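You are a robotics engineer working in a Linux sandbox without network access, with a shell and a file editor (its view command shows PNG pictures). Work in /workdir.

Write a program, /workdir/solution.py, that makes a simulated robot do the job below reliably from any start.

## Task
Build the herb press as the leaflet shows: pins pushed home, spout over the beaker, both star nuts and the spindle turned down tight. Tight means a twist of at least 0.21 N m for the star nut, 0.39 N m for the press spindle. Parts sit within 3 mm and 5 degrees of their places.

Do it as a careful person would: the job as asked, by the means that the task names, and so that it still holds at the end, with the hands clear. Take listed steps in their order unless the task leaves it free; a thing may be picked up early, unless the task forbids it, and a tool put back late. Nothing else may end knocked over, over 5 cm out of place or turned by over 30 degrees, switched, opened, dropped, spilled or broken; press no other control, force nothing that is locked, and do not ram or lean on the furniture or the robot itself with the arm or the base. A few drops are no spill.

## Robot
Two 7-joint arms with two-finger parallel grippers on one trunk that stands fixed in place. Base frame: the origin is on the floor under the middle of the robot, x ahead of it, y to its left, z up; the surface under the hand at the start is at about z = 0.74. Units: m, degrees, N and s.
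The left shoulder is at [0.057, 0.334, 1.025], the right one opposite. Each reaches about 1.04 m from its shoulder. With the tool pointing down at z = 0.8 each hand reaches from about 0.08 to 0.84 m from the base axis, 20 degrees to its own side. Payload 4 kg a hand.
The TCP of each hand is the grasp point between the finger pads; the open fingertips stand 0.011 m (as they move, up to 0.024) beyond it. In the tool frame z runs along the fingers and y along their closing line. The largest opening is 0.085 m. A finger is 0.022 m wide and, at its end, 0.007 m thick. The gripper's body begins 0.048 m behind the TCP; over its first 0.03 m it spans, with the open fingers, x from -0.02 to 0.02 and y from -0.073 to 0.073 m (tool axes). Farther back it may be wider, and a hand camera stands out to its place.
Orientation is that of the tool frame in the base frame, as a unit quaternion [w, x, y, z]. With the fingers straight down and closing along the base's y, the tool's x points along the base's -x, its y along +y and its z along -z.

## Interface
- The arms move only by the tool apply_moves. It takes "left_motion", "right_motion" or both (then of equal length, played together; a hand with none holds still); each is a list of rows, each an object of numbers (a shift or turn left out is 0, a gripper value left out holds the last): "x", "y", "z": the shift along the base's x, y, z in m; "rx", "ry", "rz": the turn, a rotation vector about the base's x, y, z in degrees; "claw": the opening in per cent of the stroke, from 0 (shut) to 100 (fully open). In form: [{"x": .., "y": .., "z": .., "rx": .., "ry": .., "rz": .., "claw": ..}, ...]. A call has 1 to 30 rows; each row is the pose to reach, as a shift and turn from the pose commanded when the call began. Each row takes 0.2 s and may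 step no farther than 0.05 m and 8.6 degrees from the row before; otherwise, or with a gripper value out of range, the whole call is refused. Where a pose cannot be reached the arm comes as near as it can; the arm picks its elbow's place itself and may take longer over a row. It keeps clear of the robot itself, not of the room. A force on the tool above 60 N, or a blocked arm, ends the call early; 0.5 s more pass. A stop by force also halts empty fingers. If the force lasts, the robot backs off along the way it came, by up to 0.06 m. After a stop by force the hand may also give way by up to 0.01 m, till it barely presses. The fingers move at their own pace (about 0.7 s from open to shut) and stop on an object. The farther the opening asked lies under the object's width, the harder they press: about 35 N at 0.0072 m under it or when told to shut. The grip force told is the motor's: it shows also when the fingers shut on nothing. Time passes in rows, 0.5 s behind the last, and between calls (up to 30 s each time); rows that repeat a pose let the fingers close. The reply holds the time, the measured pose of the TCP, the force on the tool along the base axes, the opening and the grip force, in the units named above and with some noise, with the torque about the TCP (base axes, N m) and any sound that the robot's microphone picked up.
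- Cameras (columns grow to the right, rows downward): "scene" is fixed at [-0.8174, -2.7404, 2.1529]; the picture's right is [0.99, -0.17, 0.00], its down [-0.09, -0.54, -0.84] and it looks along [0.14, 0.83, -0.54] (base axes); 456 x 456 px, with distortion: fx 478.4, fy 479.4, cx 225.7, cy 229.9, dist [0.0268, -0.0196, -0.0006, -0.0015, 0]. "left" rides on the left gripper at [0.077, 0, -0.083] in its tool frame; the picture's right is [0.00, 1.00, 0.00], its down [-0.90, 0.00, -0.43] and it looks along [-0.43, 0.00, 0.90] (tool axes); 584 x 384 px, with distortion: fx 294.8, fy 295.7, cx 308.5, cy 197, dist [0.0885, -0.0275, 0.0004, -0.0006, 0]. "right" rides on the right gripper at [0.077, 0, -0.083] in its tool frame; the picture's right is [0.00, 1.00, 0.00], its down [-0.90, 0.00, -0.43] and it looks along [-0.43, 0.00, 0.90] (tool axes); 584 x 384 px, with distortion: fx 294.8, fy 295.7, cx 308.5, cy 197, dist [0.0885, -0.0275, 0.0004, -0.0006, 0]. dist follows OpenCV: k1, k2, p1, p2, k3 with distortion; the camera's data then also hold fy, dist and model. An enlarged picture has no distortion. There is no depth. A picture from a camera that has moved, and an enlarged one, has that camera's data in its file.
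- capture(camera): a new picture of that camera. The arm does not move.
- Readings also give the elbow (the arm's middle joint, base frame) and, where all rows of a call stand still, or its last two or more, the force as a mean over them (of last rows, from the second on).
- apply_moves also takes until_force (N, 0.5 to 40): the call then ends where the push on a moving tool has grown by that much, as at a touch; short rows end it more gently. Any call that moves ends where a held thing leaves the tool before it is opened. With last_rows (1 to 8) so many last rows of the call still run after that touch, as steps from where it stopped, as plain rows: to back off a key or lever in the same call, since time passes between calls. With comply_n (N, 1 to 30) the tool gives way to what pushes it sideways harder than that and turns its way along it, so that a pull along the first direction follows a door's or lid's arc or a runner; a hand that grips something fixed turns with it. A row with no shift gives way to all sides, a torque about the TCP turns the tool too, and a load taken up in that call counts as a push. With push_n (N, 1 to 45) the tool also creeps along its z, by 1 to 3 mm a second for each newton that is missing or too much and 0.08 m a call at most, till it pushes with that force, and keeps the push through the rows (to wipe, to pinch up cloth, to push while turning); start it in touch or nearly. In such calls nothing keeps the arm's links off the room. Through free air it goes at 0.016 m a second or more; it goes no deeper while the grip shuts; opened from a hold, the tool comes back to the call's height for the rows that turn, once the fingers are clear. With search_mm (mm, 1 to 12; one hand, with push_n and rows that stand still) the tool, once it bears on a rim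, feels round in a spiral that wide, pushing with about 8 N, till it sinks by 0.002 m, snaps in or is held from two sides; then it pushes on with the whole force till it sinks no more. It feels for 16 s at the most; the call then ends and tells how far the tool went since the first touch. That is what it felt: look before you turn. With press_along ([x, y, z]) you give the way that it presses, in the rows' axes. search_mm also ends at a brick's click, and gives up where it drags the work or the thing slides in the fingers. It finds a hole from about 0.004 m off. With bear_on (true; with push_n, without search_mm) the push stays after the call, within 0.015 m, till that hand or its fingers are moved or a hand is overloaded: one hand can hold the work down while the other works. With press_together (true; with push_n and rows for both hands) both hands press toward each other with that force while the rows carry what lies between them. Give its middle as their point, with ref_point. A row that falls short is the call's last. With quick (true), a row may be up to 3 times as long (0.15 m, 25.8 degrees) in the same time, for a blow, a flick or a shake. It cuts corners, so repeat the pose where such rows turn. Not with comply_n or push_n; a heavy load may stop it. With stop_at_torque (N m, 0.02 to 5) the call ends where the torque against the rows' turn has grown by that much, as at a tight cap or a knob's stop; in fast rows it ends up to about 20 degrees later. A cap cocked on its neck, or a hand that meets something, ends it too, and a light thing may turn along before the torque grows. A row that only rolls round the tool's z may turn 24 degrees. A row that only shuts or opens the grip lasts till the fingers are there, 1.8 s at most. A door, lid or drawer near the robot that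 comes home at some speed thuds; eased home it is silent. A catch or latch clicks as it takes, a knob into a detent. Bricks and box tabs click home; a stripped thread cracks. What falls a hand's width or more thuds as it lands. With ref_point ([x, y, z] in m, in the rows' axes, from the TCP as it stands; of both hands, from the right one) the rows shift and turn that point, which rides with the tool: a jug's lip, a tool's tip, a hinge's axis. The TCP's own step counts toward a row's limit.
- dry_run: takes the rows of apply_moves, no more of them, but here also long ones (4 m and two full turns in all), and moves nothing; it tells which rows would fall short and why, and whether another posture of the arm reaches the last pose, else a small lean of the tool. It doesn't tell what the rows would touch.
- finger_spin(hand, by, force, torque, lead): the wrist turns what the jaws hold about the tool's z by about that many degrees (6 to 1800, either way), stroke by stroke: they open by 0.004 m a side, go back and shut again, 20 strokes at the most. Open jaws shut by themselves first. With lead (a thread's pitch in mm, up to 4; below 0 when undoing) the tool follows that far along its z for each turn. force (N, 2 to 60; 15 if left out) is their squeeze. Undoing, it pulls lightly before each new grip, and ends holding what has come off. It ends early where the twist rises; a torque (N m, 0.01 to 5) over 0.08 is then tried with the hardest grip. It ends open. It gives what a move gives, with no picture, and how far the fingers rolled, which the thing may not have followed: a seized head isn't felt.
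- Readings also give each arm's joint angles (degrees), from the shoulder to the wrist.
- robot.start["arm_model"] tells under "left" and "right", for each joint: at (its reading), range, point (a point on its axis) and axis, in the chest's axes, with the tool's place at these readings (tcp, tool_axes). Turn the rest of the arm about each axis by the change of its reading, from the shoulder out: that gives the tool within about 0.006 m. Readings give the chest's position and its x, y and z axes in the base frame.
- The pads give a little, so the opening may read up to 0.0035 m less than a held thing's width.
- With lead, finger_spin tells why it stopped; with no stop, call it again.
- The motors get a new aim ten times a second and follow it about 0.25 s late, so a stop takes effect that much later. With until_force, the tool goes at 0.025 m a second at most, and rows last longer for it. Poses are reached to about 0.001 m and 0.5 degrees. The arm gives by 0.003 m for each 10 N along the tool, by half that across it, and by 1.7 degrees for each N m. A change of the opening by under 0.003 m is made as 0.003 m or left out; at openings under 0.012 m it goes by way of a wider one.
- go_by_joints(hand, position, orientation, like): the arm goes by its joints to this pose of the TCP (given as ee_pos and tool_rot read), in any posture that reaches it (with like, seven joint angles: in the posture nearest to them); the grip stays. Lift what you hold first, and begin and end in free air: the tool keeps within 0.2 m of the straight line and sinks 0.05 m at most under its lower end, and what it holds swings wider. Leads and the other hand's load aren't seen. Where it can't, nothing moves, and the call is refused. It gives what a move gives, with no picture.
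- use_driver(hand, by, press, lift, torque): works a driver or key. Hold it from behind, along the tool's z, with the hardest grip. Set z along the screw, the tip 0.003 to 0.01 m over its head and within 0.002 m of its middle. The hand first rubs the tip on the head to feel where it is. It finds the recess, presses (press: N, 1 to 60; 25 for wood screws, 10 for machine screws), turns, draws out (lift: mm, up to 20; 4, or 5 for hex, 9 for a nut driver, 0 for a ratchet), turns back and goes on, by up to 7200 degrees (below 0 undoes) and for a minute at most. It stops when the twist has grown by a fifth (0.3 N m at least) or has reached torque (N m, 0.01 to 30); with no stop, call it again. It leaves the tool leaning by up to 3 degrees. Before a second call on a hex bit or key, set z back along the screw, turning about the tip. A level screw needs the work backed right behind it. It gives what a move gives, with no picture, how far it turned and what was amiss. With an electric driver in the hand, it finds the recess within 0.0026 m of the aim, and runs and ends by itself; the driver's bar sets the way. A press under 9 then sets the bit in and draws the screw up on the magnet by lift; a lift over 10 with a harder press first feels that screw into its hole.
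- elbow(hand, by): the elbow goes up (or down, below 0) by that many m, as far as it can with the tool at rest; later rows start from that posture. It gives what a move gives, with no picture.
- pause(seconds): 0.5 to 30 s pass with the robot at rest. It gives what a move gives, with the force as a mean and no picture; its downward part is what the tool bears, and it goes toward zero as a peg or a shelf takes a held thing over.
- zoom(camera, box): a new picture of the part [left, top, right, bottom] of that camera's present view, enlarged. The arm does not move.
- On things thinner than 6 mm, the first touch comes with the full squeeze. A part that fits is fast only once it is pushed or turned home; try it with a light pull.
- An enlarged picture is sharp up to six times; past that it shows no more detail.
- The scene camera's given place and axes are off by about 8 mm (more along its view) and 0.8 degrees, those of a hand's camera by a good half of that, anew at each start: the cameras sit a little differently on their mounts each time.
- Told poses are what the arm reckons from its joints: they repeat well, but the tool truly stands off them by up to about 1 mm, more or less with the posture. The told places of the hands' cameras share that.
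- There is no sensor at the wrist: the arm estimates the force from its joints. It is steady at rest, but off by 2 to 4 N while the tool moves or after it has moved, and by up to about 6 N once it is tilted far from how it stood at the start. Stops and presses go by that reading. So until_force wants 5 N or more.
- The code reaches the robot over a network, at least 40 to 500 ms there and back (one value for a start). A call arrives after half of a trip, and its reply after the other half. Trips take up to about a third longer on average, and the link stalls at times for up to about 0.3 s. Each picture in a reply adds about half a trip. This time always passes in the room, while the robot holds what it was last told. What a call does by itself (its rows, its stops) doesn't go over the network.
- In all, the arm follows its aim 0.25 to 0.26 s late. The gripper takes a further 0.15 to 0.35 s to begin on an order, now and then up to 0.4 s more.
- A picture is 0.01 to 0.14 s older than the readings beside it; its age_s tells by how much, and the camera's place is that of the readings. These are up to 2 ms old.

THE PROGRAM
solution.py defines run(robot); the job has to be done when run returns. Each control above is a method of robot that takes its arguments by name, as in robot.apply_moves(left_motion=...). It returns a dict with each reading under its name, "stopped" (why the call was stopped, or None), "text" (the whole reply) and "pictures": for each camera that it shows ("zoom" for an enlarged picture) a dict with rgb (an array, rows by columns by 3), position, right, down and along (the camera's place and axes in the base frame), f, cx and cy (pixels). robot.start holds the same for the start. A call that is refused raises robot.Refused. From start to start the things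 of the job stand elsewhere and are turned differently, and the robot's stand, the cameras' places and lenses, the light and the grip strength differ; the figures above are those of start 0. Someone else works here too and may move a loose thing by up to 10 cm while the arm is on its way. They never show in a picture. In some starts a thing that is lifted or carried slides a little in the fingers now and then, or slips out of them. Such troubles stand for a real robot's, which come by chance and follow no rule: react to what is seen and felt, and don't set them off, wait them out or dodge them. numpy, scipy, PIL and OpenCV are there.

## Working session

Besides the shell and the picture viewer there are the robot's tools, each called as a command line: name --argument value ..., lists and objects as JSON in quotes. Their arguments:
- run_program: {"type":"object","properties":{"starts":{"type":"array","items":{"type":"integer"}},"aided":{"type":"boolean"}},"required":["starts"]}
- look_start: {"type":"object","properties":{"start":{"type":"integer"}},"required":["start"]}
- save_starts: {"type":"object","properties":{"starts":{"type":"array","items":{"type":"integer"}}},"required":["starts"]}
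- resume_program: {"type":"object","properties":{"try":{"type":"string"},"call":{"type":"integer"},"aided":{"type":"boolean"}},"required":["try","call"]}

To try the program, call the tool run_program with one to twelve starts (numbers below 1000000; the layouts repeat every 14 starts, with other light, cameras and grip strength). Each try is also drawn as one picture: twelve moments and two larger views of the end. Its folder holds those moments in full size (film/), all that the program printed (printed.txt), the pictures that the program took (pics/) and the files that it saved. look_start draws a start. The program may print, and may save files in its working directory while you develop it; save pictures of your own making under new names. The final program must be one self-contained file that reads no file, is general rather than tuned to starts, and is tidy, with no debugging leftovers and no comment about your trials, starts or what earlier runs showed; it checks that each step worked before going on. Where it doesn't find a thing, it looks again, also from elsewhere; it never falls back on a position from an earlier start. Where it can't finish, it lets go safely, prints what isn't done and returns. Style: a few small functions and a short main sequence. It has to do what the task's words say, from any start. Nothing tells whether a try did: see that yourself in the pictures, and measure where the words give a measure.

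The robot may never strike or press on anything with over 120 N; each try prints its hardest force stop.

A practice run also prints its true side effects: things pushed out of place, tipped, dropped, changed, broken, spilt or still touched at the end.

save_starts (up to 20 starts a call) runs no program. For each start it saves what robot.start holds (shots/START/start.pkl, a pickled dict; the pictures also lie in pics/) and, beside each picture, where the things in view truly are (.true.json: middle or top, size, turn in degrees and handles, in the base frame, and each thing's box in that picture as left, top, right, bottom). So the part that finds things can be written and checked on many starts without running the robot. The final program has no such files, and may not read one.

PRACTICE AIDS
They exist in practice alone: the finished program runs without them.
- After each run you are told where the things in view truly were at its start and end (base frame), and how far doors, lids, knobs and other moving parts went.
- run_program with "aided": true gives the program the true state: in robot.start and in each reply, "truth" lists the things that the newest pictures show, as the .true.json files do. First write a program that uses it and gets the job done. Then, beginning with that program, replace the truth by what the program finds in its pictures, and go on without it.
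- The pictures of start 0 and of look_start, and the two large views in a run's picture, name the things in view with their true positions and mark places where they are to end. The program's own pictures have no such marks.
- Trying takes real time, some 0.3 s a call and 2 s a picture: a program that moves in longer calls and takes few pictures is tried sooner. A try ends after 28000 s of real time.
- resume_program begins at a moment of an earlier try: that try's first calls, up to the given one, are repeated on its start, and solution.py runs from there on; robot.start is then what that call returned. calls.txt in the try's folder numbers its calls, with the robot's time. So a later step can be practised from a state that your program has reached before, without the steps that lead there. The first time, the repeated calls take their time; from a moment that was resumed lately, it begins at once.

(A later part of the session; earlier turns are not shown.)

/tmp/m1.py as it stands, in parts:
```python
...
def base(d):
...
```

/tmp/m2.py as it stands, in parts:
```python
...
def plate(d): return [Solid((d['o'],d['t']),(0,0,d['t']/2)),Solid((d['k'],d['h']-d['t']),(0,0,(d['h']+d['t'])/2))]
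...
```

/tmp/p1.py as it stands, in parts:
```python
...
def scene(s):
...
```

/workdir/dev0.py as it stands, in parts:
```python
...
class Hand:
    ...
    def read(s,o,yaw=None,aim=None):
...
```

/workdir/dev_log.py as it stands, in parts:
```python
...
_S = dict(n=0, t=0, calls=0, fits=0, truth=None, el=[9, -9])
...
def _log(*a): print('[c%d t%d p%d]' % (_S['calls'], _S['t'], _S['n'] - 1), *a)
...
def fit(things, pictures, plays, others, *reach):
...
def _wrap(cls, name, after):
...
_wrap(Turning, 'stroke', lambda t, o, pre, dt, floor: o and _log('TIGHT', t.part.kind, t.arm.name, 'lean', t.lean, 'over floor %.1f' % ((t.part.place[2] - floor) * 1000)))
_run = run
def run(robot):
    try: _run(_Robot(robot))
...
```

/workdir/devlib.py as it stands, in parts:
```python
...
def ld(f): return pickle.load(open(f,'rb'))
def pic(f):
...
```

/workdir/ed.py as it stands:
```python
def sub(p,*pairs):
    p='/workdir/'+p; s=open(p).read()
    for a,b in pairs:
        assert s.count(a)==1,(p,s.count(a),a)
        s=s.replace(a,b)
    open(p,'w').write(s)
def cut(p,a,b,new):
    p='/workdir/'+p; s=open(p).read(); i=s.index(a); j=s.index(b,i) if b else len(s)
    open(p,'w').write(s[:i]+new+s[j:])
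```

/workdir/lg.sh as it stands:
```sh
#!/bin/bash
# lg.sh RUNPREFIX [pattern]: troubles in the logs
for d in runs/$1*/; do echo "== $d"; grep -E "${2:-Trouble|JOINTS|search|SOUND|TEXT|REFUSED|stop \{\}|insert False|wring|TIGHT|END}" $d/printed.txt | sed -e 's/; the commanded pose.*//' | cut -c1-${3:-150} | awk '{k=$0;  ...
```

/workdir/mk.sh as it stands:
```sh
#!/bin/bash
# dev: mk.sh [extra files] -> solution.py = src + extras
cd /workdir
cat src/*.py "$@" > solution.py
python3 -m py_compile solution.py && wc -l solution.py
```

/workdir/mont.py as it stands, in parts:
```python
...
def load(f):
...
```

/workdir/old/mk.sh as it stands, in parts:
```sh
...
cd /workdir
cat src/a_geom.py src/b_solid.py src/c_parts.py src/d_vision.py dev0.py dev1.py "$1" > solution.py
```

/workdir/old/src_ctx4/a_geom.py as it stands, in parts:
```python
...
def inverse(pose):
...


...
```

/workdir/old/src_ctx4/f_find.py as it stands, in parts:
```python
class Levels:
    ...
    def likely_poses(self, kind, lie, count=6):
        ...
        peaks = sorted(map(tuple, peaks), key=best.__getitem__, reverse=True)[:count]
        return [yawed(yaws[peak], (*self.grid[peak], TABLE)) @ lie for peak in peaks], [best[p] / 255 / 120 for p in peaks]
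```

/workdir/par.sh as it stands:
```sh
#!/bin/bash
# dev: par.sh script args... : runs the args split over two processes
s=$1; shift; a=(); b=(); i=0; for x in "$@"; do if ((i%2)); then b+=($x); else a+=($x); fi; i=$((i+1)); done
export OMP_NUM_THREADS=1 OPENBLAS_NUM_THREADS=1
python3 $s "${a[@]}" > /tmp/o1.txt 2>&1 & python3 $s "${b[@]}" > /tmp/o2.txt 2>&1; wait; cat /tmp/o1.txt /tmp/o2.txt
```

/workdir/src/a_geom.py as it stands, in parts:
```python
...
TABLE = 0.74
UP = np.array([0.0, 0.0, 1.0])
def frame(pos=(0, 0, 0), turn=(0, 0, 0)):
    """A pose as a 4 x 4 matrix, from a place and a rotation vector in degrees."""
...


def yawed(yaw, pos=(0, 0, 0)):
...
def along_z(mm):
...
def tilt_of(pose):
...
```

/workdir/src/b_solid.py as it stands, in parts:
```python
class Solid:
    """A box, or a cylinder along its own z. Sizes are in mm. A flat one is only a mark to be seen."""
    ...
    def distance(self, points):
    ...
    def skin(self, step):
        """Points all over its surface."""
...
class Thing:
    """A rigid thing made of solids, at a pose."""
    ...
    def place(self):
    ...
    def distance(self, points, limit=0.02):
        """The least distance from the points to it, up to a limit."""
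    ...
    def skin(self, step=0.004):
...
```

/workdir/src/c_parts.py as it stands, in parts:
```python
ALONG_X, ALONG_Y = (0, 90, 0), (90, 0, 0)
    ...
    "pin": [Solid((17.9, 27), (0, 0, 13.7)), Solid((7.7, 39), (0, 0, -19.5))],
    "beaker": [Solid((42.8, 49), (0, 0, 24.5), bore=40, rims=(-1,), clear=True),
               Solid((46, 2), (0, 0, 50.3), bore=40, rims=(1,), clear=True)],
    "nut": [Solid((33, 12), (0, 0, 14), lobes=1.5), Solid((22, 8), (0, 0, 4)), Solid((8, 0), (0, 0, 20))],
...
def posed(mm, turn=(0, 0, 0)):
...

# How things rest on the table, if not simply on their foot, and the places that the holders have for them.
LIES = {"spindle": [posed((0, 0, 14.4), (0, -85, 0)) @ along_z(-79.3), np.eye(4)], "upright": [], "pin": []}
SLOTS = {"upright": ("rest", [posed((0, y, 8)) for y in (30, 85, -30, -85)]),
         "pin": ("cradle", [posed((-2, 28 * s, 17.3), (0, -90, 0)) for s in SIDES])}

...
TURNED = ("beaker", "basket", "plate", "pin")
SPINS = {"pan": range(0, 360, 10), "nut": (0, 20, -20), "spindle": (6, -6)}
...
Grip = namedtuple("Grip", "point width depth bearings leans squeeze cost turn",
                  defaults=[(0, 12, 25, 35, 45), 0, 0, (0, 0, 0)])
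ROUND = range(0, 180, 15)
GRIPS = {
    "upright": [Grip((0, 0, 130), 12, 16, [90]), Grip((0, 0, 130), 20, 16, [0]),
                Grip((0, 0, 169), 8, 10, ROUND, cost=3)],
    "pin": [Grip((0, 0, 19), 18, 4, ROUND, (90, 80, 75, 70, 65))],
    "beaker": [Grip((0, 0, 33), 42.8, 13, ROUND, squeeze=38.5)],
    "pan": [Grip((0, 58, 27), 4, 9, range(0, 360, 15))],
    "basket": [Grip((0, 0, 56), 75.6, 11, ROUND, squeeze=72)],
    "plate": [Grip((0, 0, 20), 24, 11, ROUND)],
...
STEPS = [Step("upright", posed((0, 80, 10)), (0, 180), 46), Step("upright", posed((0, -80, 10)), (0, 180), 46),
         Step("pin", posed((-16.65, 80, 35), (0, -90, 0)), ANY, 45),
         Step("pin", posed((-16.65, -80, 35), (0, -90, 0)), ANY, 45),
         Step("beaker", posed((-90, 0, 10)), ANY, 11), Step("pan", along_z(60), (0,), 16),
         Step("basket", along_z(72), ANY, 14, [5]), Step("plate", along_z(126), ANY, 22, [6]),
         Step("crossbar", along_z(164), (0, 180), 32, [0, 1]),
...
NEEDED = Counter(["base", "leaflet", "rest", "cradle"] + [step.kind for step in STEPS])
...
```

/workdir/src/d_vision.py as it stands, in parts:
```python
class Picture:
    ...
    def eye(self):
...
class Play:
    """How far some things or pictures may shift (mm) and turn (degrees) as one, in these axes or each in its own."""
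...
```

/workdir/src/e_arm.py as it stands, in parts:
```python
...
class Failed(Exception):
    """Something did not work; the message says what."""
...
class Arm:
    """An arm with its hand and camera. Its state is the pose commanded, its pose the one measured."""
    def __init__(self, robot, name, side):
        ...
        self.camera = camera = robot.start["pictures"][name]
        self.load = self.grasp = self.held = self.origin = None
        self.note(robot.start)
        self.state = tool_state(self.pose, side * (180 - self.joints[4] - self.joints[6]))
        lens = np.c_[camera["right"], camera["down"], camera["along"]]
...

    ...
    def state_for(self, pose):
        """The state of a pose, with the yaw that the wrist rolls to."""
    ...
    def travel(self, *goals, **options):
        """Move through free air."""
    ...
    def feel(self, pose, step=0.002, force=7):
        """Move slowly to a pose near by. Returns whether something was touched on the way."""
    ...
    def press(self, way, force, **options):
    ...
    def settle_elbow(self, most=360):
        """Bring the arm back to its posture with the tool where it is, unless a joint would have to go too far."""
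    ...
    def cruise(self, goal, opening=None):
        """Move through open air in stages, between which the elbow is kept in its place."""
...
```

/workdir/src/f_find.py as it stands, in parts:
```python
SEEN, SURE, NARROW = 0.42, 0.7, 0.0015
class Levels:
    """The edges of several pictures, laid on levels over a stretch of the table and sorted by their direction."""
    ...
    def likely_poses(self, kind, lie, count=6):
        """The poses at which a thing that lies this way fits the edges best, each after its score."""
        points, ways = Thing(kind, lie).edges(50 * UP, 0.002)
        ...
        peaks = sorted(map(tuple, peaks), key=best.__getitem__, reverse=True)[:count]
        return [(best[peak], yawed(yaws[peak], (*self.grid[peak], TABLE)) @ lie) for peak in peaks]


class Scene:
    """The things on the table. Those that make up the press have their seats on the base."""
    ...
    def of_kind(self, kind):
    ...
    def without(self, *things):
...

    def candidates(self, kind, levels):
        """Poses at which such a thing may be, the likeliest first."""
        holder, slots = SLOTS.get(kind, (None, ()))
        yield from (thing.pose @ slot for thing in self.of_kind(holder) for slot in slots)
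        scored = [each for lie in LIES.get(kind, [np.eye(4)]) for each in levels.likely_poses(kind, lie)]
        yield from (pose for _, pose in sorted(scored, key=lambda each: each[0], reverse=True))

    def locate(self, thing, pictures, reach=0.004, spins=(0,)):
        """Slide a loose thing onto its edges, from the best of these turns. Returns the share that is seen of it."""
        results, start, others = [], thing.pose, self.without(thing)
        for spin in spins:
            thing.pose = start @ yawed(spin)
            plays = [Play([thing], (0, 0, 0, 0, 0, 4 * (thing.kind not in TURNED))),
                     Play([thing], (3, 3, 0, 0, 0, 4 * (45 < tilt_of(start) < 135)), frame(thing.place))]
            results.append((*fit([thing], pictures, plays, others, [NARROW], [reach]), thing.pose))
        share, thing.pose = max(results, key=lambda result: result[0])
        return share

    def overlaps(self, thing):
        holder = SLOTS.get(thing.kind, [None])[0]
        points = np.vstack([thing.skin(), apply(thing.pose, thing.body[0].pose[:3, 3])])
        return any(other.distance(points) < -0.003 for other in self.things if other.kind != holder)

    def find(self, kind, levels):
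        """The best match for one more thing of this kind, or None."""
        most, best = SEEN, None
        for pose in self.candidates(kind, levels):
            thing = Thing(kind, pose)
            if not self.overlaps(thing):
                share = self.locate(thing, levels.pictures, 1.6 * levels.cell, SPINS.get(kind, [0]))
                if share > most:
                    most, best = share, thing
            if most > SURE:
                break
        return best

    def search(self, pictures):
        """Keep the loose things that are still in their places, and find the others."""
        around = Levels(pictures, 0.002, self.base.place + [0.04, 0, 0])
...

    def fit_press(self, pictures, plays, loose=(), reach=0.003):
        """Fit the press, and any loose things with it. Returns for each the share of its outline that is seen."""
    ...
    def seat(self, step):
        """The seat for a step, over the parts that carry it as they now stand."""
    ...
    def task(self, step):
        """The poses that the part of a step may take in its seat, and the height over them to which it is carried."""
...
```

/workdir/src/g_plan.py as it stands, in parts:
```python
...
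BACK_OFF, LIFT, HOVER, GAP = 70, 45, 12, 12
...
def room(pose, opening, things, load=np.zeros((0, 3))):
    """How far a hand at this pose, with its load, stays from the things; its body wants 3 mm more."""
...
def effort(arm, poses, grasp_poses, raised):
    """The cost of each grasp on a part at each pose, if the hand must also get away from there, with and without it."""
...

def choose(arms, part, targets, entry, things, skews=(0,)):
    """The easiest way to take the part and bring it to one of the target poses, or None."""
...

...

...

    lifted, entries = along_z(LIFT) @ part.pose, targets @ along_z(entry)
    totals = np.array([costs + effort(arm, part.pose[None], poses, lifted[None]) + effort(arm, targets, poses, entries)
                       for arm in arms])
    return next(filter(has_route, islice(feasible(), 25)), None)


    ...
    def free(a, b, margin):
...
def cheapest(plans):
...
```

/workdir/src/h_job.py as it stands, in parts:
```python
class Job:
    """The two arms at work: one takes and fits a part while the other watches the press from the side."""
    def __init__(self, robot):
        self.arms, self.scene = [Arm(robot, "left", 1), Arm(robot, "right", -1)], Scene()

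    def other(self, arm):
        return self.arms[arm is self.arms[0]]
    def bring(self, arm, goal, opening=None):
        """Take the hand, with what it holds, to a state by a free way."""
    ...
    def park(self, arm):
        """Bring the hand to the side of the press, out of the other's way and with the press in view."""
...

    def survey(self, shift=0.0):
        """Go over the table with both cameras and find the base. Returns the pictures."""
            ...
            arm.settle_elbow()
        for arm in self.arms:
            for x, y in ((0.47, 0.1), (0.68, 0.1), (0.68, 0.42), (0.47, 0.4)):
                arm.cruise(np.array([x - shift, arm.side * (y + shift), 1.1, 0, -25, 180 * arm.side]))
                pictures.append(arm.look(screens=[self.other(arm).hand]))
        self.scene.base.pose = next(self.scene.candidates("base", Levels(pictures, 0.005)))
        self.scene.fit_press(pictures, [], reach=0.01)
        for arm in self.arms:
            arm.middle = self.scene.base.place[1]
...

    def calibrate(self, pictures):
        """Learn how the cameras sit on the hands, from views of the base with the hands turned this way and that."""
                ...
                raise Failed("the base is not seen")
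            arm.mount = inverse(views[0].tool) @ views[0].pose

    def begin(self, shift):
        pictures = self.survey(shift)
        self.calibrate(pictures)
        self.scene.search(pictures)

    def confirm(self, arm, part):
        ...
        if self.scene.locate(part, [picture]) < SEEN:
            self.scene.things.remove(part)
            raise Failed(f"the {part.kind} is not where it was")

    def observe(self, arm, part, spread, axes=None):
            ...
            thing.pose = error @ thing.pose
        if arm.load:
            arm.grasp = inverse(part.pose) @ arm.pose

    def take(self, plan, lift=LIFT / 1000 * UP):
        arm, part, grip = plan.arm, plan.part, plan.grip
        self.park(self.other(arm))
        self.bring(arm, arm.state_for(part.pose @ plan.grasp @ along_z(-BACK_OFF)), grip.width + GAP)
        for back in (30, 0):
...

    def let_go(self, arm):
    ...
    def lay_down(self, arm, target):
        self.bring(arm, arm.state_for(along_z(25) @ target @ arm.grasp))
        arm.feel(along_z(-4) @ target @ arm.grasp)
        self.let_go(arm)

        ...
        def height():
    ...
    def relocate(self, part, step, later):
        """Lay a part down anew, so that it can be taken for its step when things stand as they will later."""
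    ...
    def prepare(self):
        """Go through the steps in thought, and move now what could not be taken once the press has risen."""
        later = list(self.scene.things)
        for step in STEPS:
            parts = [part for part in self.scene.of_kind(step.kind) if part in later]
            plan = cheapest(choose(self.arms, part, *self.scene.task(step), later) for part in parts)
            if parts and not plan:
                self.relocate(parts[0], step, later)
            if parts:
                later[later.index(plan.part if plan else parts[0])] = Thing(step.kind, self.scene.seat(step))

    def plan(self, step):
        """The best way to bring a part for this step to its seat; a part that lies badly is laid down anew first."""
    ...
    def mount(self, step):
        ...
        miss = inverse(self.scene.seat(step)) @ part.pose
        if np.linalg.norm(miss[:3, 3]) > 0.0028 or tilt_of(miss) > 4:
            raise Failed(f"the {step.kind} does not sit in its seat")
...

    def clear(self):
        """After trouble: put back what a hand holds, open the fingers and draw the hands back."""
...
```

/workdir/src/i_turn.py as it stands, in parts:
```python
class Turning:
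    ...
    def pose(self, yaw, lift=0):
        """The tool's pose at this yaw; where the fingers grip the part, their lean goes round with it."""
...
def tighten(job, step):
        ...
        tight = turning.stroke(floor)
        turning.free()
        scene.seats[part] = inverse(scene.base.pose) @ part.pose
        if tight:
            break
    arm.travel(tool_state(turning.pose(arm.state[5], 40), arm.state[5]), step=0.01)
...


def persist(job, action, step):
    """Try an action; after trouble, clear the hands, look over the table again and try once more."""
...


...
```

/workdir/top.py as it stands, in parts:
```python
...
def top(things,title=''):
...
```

```bash
cd /workdir && python3 - <<'E'
from ed import *
sub('src/c_parts.py',
('''[Solid((42.8, 49), (0, 0, 24.5), bore=40, rims=(-1,), clear=True),
               Solid((46, 2), (0, 0, 50.3), bore=40, rims=(1,), clear=True)]''',
'''[Solid((42.9, 49), (0, 0, 26), bore=40, rims=(-1,), clear=True),
               Solid((46.3, 2), (0, 0, 51.4), bore=40, rims=(1,), clear=True)]'''),
('''# How things rest on the table, if not simply on their foot, and the places that the holders have for them.
LIES = {"spindle": [posed((0, 0, 14.4), (0, -85, 0)) @ along_z(-79.3), np.eye(4)], "upright": [], "pin": []}
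SLOTS = {"upright": ("rest", [posed((0, y, 8)) for y in (30, 85, -30, -85)]),
''','''def lying(middle, height, turn):
    """The pose of a thing on its side, with the point of its axis that lies so far along at this height."""
    return posed((0, 0, height), turn) @ along_z(-middle)


# The ways in which things rest, if not only on their foot, and the places that the holders have for them.
STANDING = np.eye(4)
LIES = {"spindle": [lying(79.3, 14.4, (0, -85, 0)), STANDING],
        "upright": [lying(90, 6, ALONG_Y), lying(90, 10, ALONG_X), STANDING],
        "pin": [lying(0, 9, (0, 84, 0))],
        "beaker": [STANDING, lying(25, 21.5, ALONG_X)],
        "basket": [STANDING, lying(35, 37.8, ALONG_X)]}
SLOTS = {"upright": ("rest", [posed((0, y, 8)) for y in (30, 85, -30, -85)]),
'''))
E
python3 - <<'E'
import numpy as np
exec(open('/workdir/devlib.py').read())
for k,ls in LIES.items():
    for l in ls:
        s=Thing(k,l).skin(.002); print(k,(s.min(0)*1000).round(1),(s.max(0)*1000).round(1))
E
```

```text
spindle [-11.  -56.5  -0.4] [79.7 56.5 28.1]
spindle [-12.9 -56.5   0. ] [12.9 56.5 89.2]
upright [ -6. -90.  -4.] [ 6. 90. 16.]
upright [-90. -10.   4.] [90. 10. 16.]
upright [ -6. -10.   0.] [  6.  10. 180.]
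pin [-39.2  -8.9   0.2] [28.   8.9 20.7]
beaker [-23.2 -23.2   1.5] [23.2 23.2 52.4]
beaker [-23.5 -23.2  -1.6] [27.4 23.2 44.6]
basket [-37.8 -37.8   0. ] [37.8 37.8 70. ]
basket [-35.  -37.8   0. ] [35.  37.8 75.6]
```

```bash
cd /workdir && python3 - <<'E'
from ed import *
sub('src/c_parts.py',
('lying(90, 6, ALONG_Y), lying(90, 10, ALONG_X)','lying(90, 6, ALONG_X), lying(90, 10, ALONG_Y)'),
('lying(0, 9, (0, 84, 0))','lying(0, 9, (0, 86, 0))'),
('''                Grip((0, 0, 169), 8, 10, ROUND, cost=3)],''',
'''                Grip((0, 0, 169), 8, 10, ROUND, cost=3), Grip((6, 0, 100), 20, 7.5, [0, 180], STEEP, cost=6),
                Grip((10, 0, 100), 12, 12, [90, 270], STEEP, cost=6)],'''),
('ROUND = range(0, 180, 15)\n','ROUND, STEEP = range(0, 180, 15), (45, 55, 65, 90, 110)\n'),
('''[Grip((0, 0, 33), 42.8, 13, ROUND, squeeze=38.5)],''','''[Grip((0, 0, 33), 42.8, 13, ROUND, squeeze=38.5), Grip((0, 0, 28), 42.8, 9, ROUND, STEEP, 38.5, 6)],'''),
('''[Grip((0, 0, 56), 75.6, 11, ROUND, squeeze=72)],''','''[Grip((0, 0, 56), 75.6, 11, ROUND, squeeze=72), Grip((0, 0, 42), 75.6, 7, ROUND, STEEP, 72, 6)],'''))
sub('src/e_arm.py',('''        self.load = self.grasp = self.held = self.origin = None
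''','''        self.load = self.grasp = self.held = self.origin = None
        self.tried = []
'''))
sub('src/f_find.py',
('''        """The poses at which a thing that lies this way fits the edges best, each after its score."""''','''        """The poses at which a thing that lies this way fits the edges best."""'''),
('''        return [(best[peak], yawed(yaws[peak], (*self.grid[peak], TABLE)) @ lie) for peak in peaks]''','''        return [yawed(yaws[peak], (*self.grid[peak], TABLE)) @ lie for peak in peaks]'''))
cut('src/f_find.py','    def candidates(self','    def search(self','''    def candidates(self, kind, levels):
        """Where one more such thing may be: in its holder or its seat, on the table or on the base's plate."""
        def vacant(poses, others):
            things = (Thing(kind, pose) for pose in poses)
            return (t for t in things if all(other.distance(np.vstack([t.skin(), t.centre])) > -0.003 for other in others))

        holder, slots = SLOTS.get(kind, (None, ()))
        seats = [self.seat(step) for step in STEPS[len(self.built):][:1] if step.kind == kind]
        yield from vacant([thing.pose @ slot for thing in self.of_kind(holder) for slot in slots] + seats, self.of_kind(kind))
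        for height, lie in product((0, 10), LIES.get(kind, [STANDING])):
            yield from vacant(levels.likely_poses(kind, along_z(height) @ lie), self.things)

    def locate(self, thing, pictures, reach=0.004, spins=(0,)):
        """Slide a loose thing onto its edges, or tip it if that fits far better. Returns the share that is seen of it."""
        results, start, others = [], thing.pose, self.without(thing)
        for spin in spins:
            thing.pose = start @ yawed(spin)
            plays = [Play([thing], (0, 0, 0, 0, 0, 4 * (thing.kind not in TURNED))),
                     Play([thing], (3, 3, 0, 0, 0, 4 * (45 < tilt_of(start) < 135)), frame(thing.place))]
            results.append((*fit([thing], pictures, plays, others, [NARROW], [reach]), thing.pose))
        share, thing.pose = best = max(results, key=lambda result: result[0])
        if share < SURE:
            [tipped] = fit([thing], pictures, [Play([thing], [4] * 6)], others, [reach], [2 * reach])
            share, thing.pose = (tipped, thing.pose) if tipped > share + 0.12 else best
        return share

    def find(self, kind, levels):
        """The best match for one more thing of this kind, or None."""
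        most, best = SEEN, None
        for thing in self.candidates(kind, levels):
            share = self.locate(thing, levels.pictures, 1.6 * levels.cell, SPINS.get(kind, [0]))
            if share > most:
                most, best = share, thing
            if most > SURE:
                break
        return best

''')
sub('src/g_plan.py',
('''    totals = np.array([costs + effort(arm, part.pose[None], poses, lifted[None]) + effort(arm, targets, poses, entries)
                       for arm in arms])
''','''    totals = np.array([costs + effort(arm, part.pose[None], poses, lifted[None]) + effort(arm, targets, poses, entries)
                       + 4 * repeats(arm, part.pose @ poses) for arm in arms])
'''),
('''def choose(arms,''','''def repeats(arm, poses):
    """How often the arm has already tried to grip at about each of these tool poses."""
    return sum((np.abs(poses - tried) * [1, 1, 1, 15]).max(axis=(1, 2)) < 0.35 for tried in arm.tried)


def choose(arms,'''))
cut('src/h_job.py','    def survey(self','        for arm in self.arms:\n            for x, y in','''    def retire(self, arm):
        """Bring the hand high up on its own side; if no way is known, it first goes straight up as far as it can."""
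        home = np.array([0.45, 0.42 * arm.side, 1.1, 0, 0, 180 * arm.side])
        try:
            self.bring(arm, home, 85)
        except Failed:
            with suppress(Failed):
                arm.travel(np.r_[arm.state[:2], 1.1, arm.state[3:]], step=0.012)
            arm.cruise(home, 85)
        arm.settle_elbow()

    def survey(self, shift):
        """Go over the table with both cameras and find the base. Returns the pictures."""
        pictures = []
        for arm in sorted(self.arms, key=lambda arm: arm.side * arm.state[1], reverse=True):
            self.retire(arm)
''')
sub('src/h_job.py',
('''next(self.scene.candidates("base", Levels(pictures, 0.005)))''','''Levels(pictures, 0.005).likely_poses("base", STANDING)[0]'''),
('''        self.arms, self.scene = [Arm(robot, "left", 1), Arm(robot, "right", -1)], Scene()
''','''        self.arms, self.scene = [Arm(robot, "left", 1), Arm(robot, "right", -1)], Scene()
        self.calibrated = False
'''),
('''    def begin(self, shift):
        pictures = self.survey(shift)
        self.calibrate(pictures)
        self.scene.search(pictures)
''','''        self.calibrated = True

    def take_stock(self, shift):
        """Find out afresh where everything is, from viewpoints shifted by so much."""
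        pictures = self.survey(shift)
        if not self.calibrated:
            self.calibrate(pictures)
        self.scene.search(pictures)
'''),
('''@ views[0].pose

        self.calibrated''','''@ views[0].pose
        self.calibrated'''),
('''            self.scene.things.remove(part)
''',''),
('''        self.park(self.other(arm))
        self.bring(arm, arm.state_for(part.pose''','''        arm.tried.append(part.pose @ plan.grasp)
        self.park(self.other(arm))
        self.bring(arm, arm.state_for(part.pose'''),
('''        self.bring(arm, arm.state_for(along_z(25) @ target @ arm.grasp))
        arm.feel(along_z(-4) @ target @ arm.grasp)
''','''        self.bring(arm, arm.state_for(along_z(LIFT) @ target @ arm.grasp))
        arm.feel(along_z(-4) @ target @ arm.grasp)
        if arm.load.place[2] > target[2, 3] + 0.02:
            arm.press(-UP, 8, search_mm=3)
'''),
('''        later = list(self.scene.things)
        for step in STEPS:
            parts = [part for part in self.scene.of_kind(step.kind) if part in later]
            plan = cheapest(choose(self.arms, part, *self.scene.task(step), later) for part in parts)
            if parts and not plan:
                self.relocate(parts[0], step, later)
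            if parts:
                later[later.index(plan.part if plan else parts[0])] = Thing(step.kind, self.scene.seat(step))
''','''        later = list(self.scene.things)
        if missing := NEEDED - Counter(thing.kind for thing in later):
            raise Failed("not seen: " + ", ".join(missing))
        for step in STEPS:
            parts = [part for part in self.scene.of_kind(step.kind) if part in later]
            plan = cheapest(choose(self.arms, part, *self.scene.task(step), later) for part in parts)
            if not plan and step.kind not in SLOTS:
                self.relocate(parts[0], step, later)
            later[later.index(plan.part if plan else parts[0])] = Thing(step.kind, self.scene.seat(step))
'''),
('> 0.0028 or tilt_of(miss) > 4:','> 0.003 or tilt_of(miss) > 5:'),
('''            if arm.load:
                self.lay_down(arm, arm.origin)
            elif arm.pose[2, 3] < 1.02:
                self.let_go(arm)
''','''            with suppress(Failed):
                if arm.load:
                    self.lay_down(arm, arm.origin)
            with suppress(Failed):
                if arm.load:
                    arm.feel(frame((TABLE - arm.load.skin()[:, 2].min()) * UP) @ arm.pose, 0.004)
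                if arm.load or room(arm.pose, round(arm.opening), self.scene.things) < 0.01:
                    self.let_go(arm)
'''))
sub('src/i_turn.py',('''        turning.free()
        scene.seats[part] = inverse(scene.base.pose) @ part.pose
''','''        scene.seats[part] = inverse(scene.base.pose) @ part.pose
        turning.free()
'''))
s=open('src/i_turn.py').read()
s=s[:s.index('def persist')]+'''def persist(job, action, *arguments):
    """Try an action; after trouble, clear the hands, look over the table again and try anew. Returns whether it worked."""
    for attempt, shift in enumerate((0, 0.02, -0.02, 0.04, 0, -0.04, 0.02)):
        try:
            if attempt or not job.calibrated:
                job.take_stock(shift)
            action(job, *arguments)
            return True
        except (Failed, job.arms[0].robot.Refused) as trouble:
            print(f"Trouble: {trouble}.")
            job.clear()
    return False


def run(robot):
    job = Job(robot)
    persist(job, Job.prepare)
    for number, step in enumerate(STEPS):
        if not (persist(job, Job.mount, step) and (not step.thread or persist(job, tighten, step))):
            print("Not done:", ", ".join(left.kind for left in STEPS[number:]))
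            break
    else:
        print("The press is built; the nuts and the spindle are tight.")
    for arm in job.arms:
        with suppress(Failed):
            job.park(arm)
'''
open('src/i_turn.py','w').write(s)
E
cat /tmp/d2.py; sed -n '/def calibrate/,/def confirm/p' src/h_job.py
```

```text
exec(open('/workdir/devlib.py').read())
np.set_printoptions(precision=1)
import os
os.makedirs('/workdir/scenes',exist_ok=True)
for run in sys.argv[1:]:
    P=[pic(f'/workdir/runs/{run}/p{k:03d}.pkl') for k in range(16)]; sv=P[:8]; cal=[P[8:12],P[12:16]]
    T=truths([t for p in P for t in p.truth or []]); S=Scene(); t0=time.time()
    S.base.pose=next(S.candidates('base',Levels(sv,.005))); S.fit_press(sv,[],reach=.01)
    for k in (0,1):
        v=cal[k]+sv[4*k:4*k+4]
        for reach in (.012,.004,.002): sh=S.fit_press(v,[Play(v,(5,5,5,.7,.7,.7))],reach=reach)[S.base]
    S.search(sv); print(run,'%.0fs'%(time.time()-t0),len(S.things),end=' ')
    for t in S.things:
        d=min([(np.linalg.norm(t.place-o.place),wrap(turn_of(t.pose@inverse(o.pose))[2],{'nut':60,'crossbar':180,'upright':180,'rest':180}.get(t.kind,360))) for o in T if o.kind==t.kind] or [(1,0)])
        if t.kind in ('nut','upright','pin') or d[0]>.004: print('%s(%d,%d)[%.0f %.0f %.2f]'%(t.kind[:3],*t.place[:2]*1000,d[0]*1000,0 if t.kind in TURNED else d[1],fit([t],sv,[Play([t],[0]*6)],S.without(t),[0])[0]),end=' ')
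    print(flush=True)
    pickle.dump([(t.kind,t.pose) for t in S.things],open('/workdir/scenes/%d.pkl'%(int(run.split('start')[1])%14),'wb'))
    def calibrate(self, pictures):
        """Learn how the cameras sit on the hands, from views of the base with the hands turned this way and that."""
        point = self.scene.base.place + [-0.03, 0, 0.02]
        for arm in self.arms:
            home, views = arm.state, []
            for roll, lean in ((70, 25), (180, 35), (180, 15), (280, 25)):
                arm.cruise(arm.facing(point, 0.36, roll, lean))
                views.append(arm.look(point, 0.28, [self.other(arm).hand]))
            arm.cruise(home)
            views += [picture for picture in pictures if picture.arm is arm]
            for reach in (0.012, 0.004, 0.002):
                share = self.scene.fit_press(views, [Play(views, (5, 5, 5, 0.7, 0.7, 0.7))], reach=reach)[self.scene.base]
            if share < SEEN:
                raise Failed("the base is not seen")
            arm.mount = inverse(views[0].tool) @ views[0].pose
        self.calibrated = True

    def take_stock(self, shift):
        """Find out afresh where everything is, from viewpoints shifted by so much."""
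        pictures = self.survey(shift)
        if not self.calibrated:
            self.calibrate(pictures)
        self.scene.search(pictures)

    def confirm(self, arm, part):
```

```bash
cd /workdir && python3 - <<'E'
from ed import *
sub('src/h_job.py',('''        self.scene.fit_press(pictures, [], reach=0.01)
''','''        if self.scene.fit_press(pictures, [], reach=0.01)[self.scene.base] < SEEN / 2:
            raise Failed("the base is not seen")
'''))
E
cat > find.py <<'E'
"""dev: offline finder on the first 16 pictures of runs; compares with scenes/"""
exec(open('/workdir/devlib.py').read())
np.set_printoptions(precision=1)
for run in sys.argv[1:]:
    P=[pic(f'/workdir/runs/{run}/p{k:03d}.pkl') for k in range(16)]; sv=P[:8]; cal=[P[8:12],P[12:16]]
    T=[Thing(k,p) for k,p in ld('/workdir/scenes/%d.pkl'%(int(run.split('start')[1])%14))]; S=Scene(); t0=time.time()
    S.base.pose=Levels(sv,.005).likely_poses('base',STANDING)[0]; s0=S.fit_press(sv,[],reach=.01)[S.base]
    for k in (0,1):
        v=cal[k]+sv[4*k:4*k+4]
        for reach in (.012,.004,.002): sh=S.fit_press(v,[Play(v,(5,5,5,.7,.7,.7))],reach=reach)[S.base]
    S.search(sv); print(run,'%.0fs'%(time.time()-t0),len(S.things),'base %.2f'%s0,end=' ')
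    for t in S.things:
        d=min([(np.linalg.norm(t.centre-o.centre),abs(tilt_of(t.pose)-tilt_of(o.pose))) for o in T if o.kind==t.kind] or [(1,0)])
        s=fit([t],sv,[Play([t],[0]*6)],S.without(t),[0])[0]
        if s<.72 or d[0]>.002 or d[1]>1: print('%s[%.0f %.0f %.2f]'%(t.kind[:4],d[0]*1000,d[1],s),end=' ')
    print(flush=True)
E
time ./par.sh find.py 024_start0 024_start1 024_start3 024_start5 028_start30 028_start32 028_start34 028_start35 028_start36 028_start37 028_start38 028_start39 028_start40 028_start41
```

```text
024_start0 29s 16 base 0.55 
024_start3 27s 16 base 0.57 spin[0 0 0.71] 
028_start30 39s 16 base 0.57 spin[0 0 0.69] 
028_start34 27s 16 base 0.53 leaf[0 0 0.72] 
028_start36 27s 16 base 0.61 
028_start38 27s 16 base 0.64 
028_start40 39s 16 base 0.48 leaf[0 0 0.71] pan[0 0 0.72] upri[0 0 0.71] upri[0 0 0.72] spin[0 0 0.68] 
024_start1 27s 16 base 0.60 
024_start5 119s 16 base 0.58 pan[0 0 0.70] upri[0 0 0.69] upri[0 0 0.64] 
028_start32 27s 16 base 0.63 leaf[0 0 0.72] spin[2 0 0.72] 
028_start35 27s 16 base 0.62 spin[0 0 0.70] 
028_start37 35s 16 base 0.55 leaf[0 0 0.72] spin[0 0 0.68] 
028_start39 27s 16 base 0.70 
028_start41 37s 16 base 0.58 spin[0 0 0.69] 
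real	5m12.728s
user	8m56.017s
sys	0m2.291s
```

```bash
cd /workdir && python3 - <<'E'
from ed import *
sub('dev_log.py',('''_run = run
''','''_wrap(Job, 'relocate', lambda j, o, pre, dt, part, *a: _log('RELOCATED', part.kind, pre[0][:2, 3] * 1000, '->', part.place[:2] * 1000, 'cpu %.0f' % dt))
_go = Arm.go
def _logged_go(self, *a, **k):
    load = self.load
    try: return _go(self, *a, **k)
    except Failed as e:
        if load and not self.load: _log('SLIP', load.kind, 'at', (load.place * 1000).round(), 'from', (self.origin[:3, 3] * 1000).round(), 'w %.1f' % self.opening, 't since lift %.0f' % (_S['t'] - _S.get('lift', 0)))
        raise
Arm.go = _logged_go
_wrap(Arm, 'hold', lambda a, o, pre, dt, part: _S.update(lift=_S['t']))
_run = run
'''))
E
sed -i 's/Trouble|JOINTS/Trouble|SLIP|RELOC|Not done|Error|JOINTS/' lg.sh
./mk.sh dev_log.py && python3 dry.py 4
```

```text
1313 solution.py
layout 4
   ok 13+18s []
```

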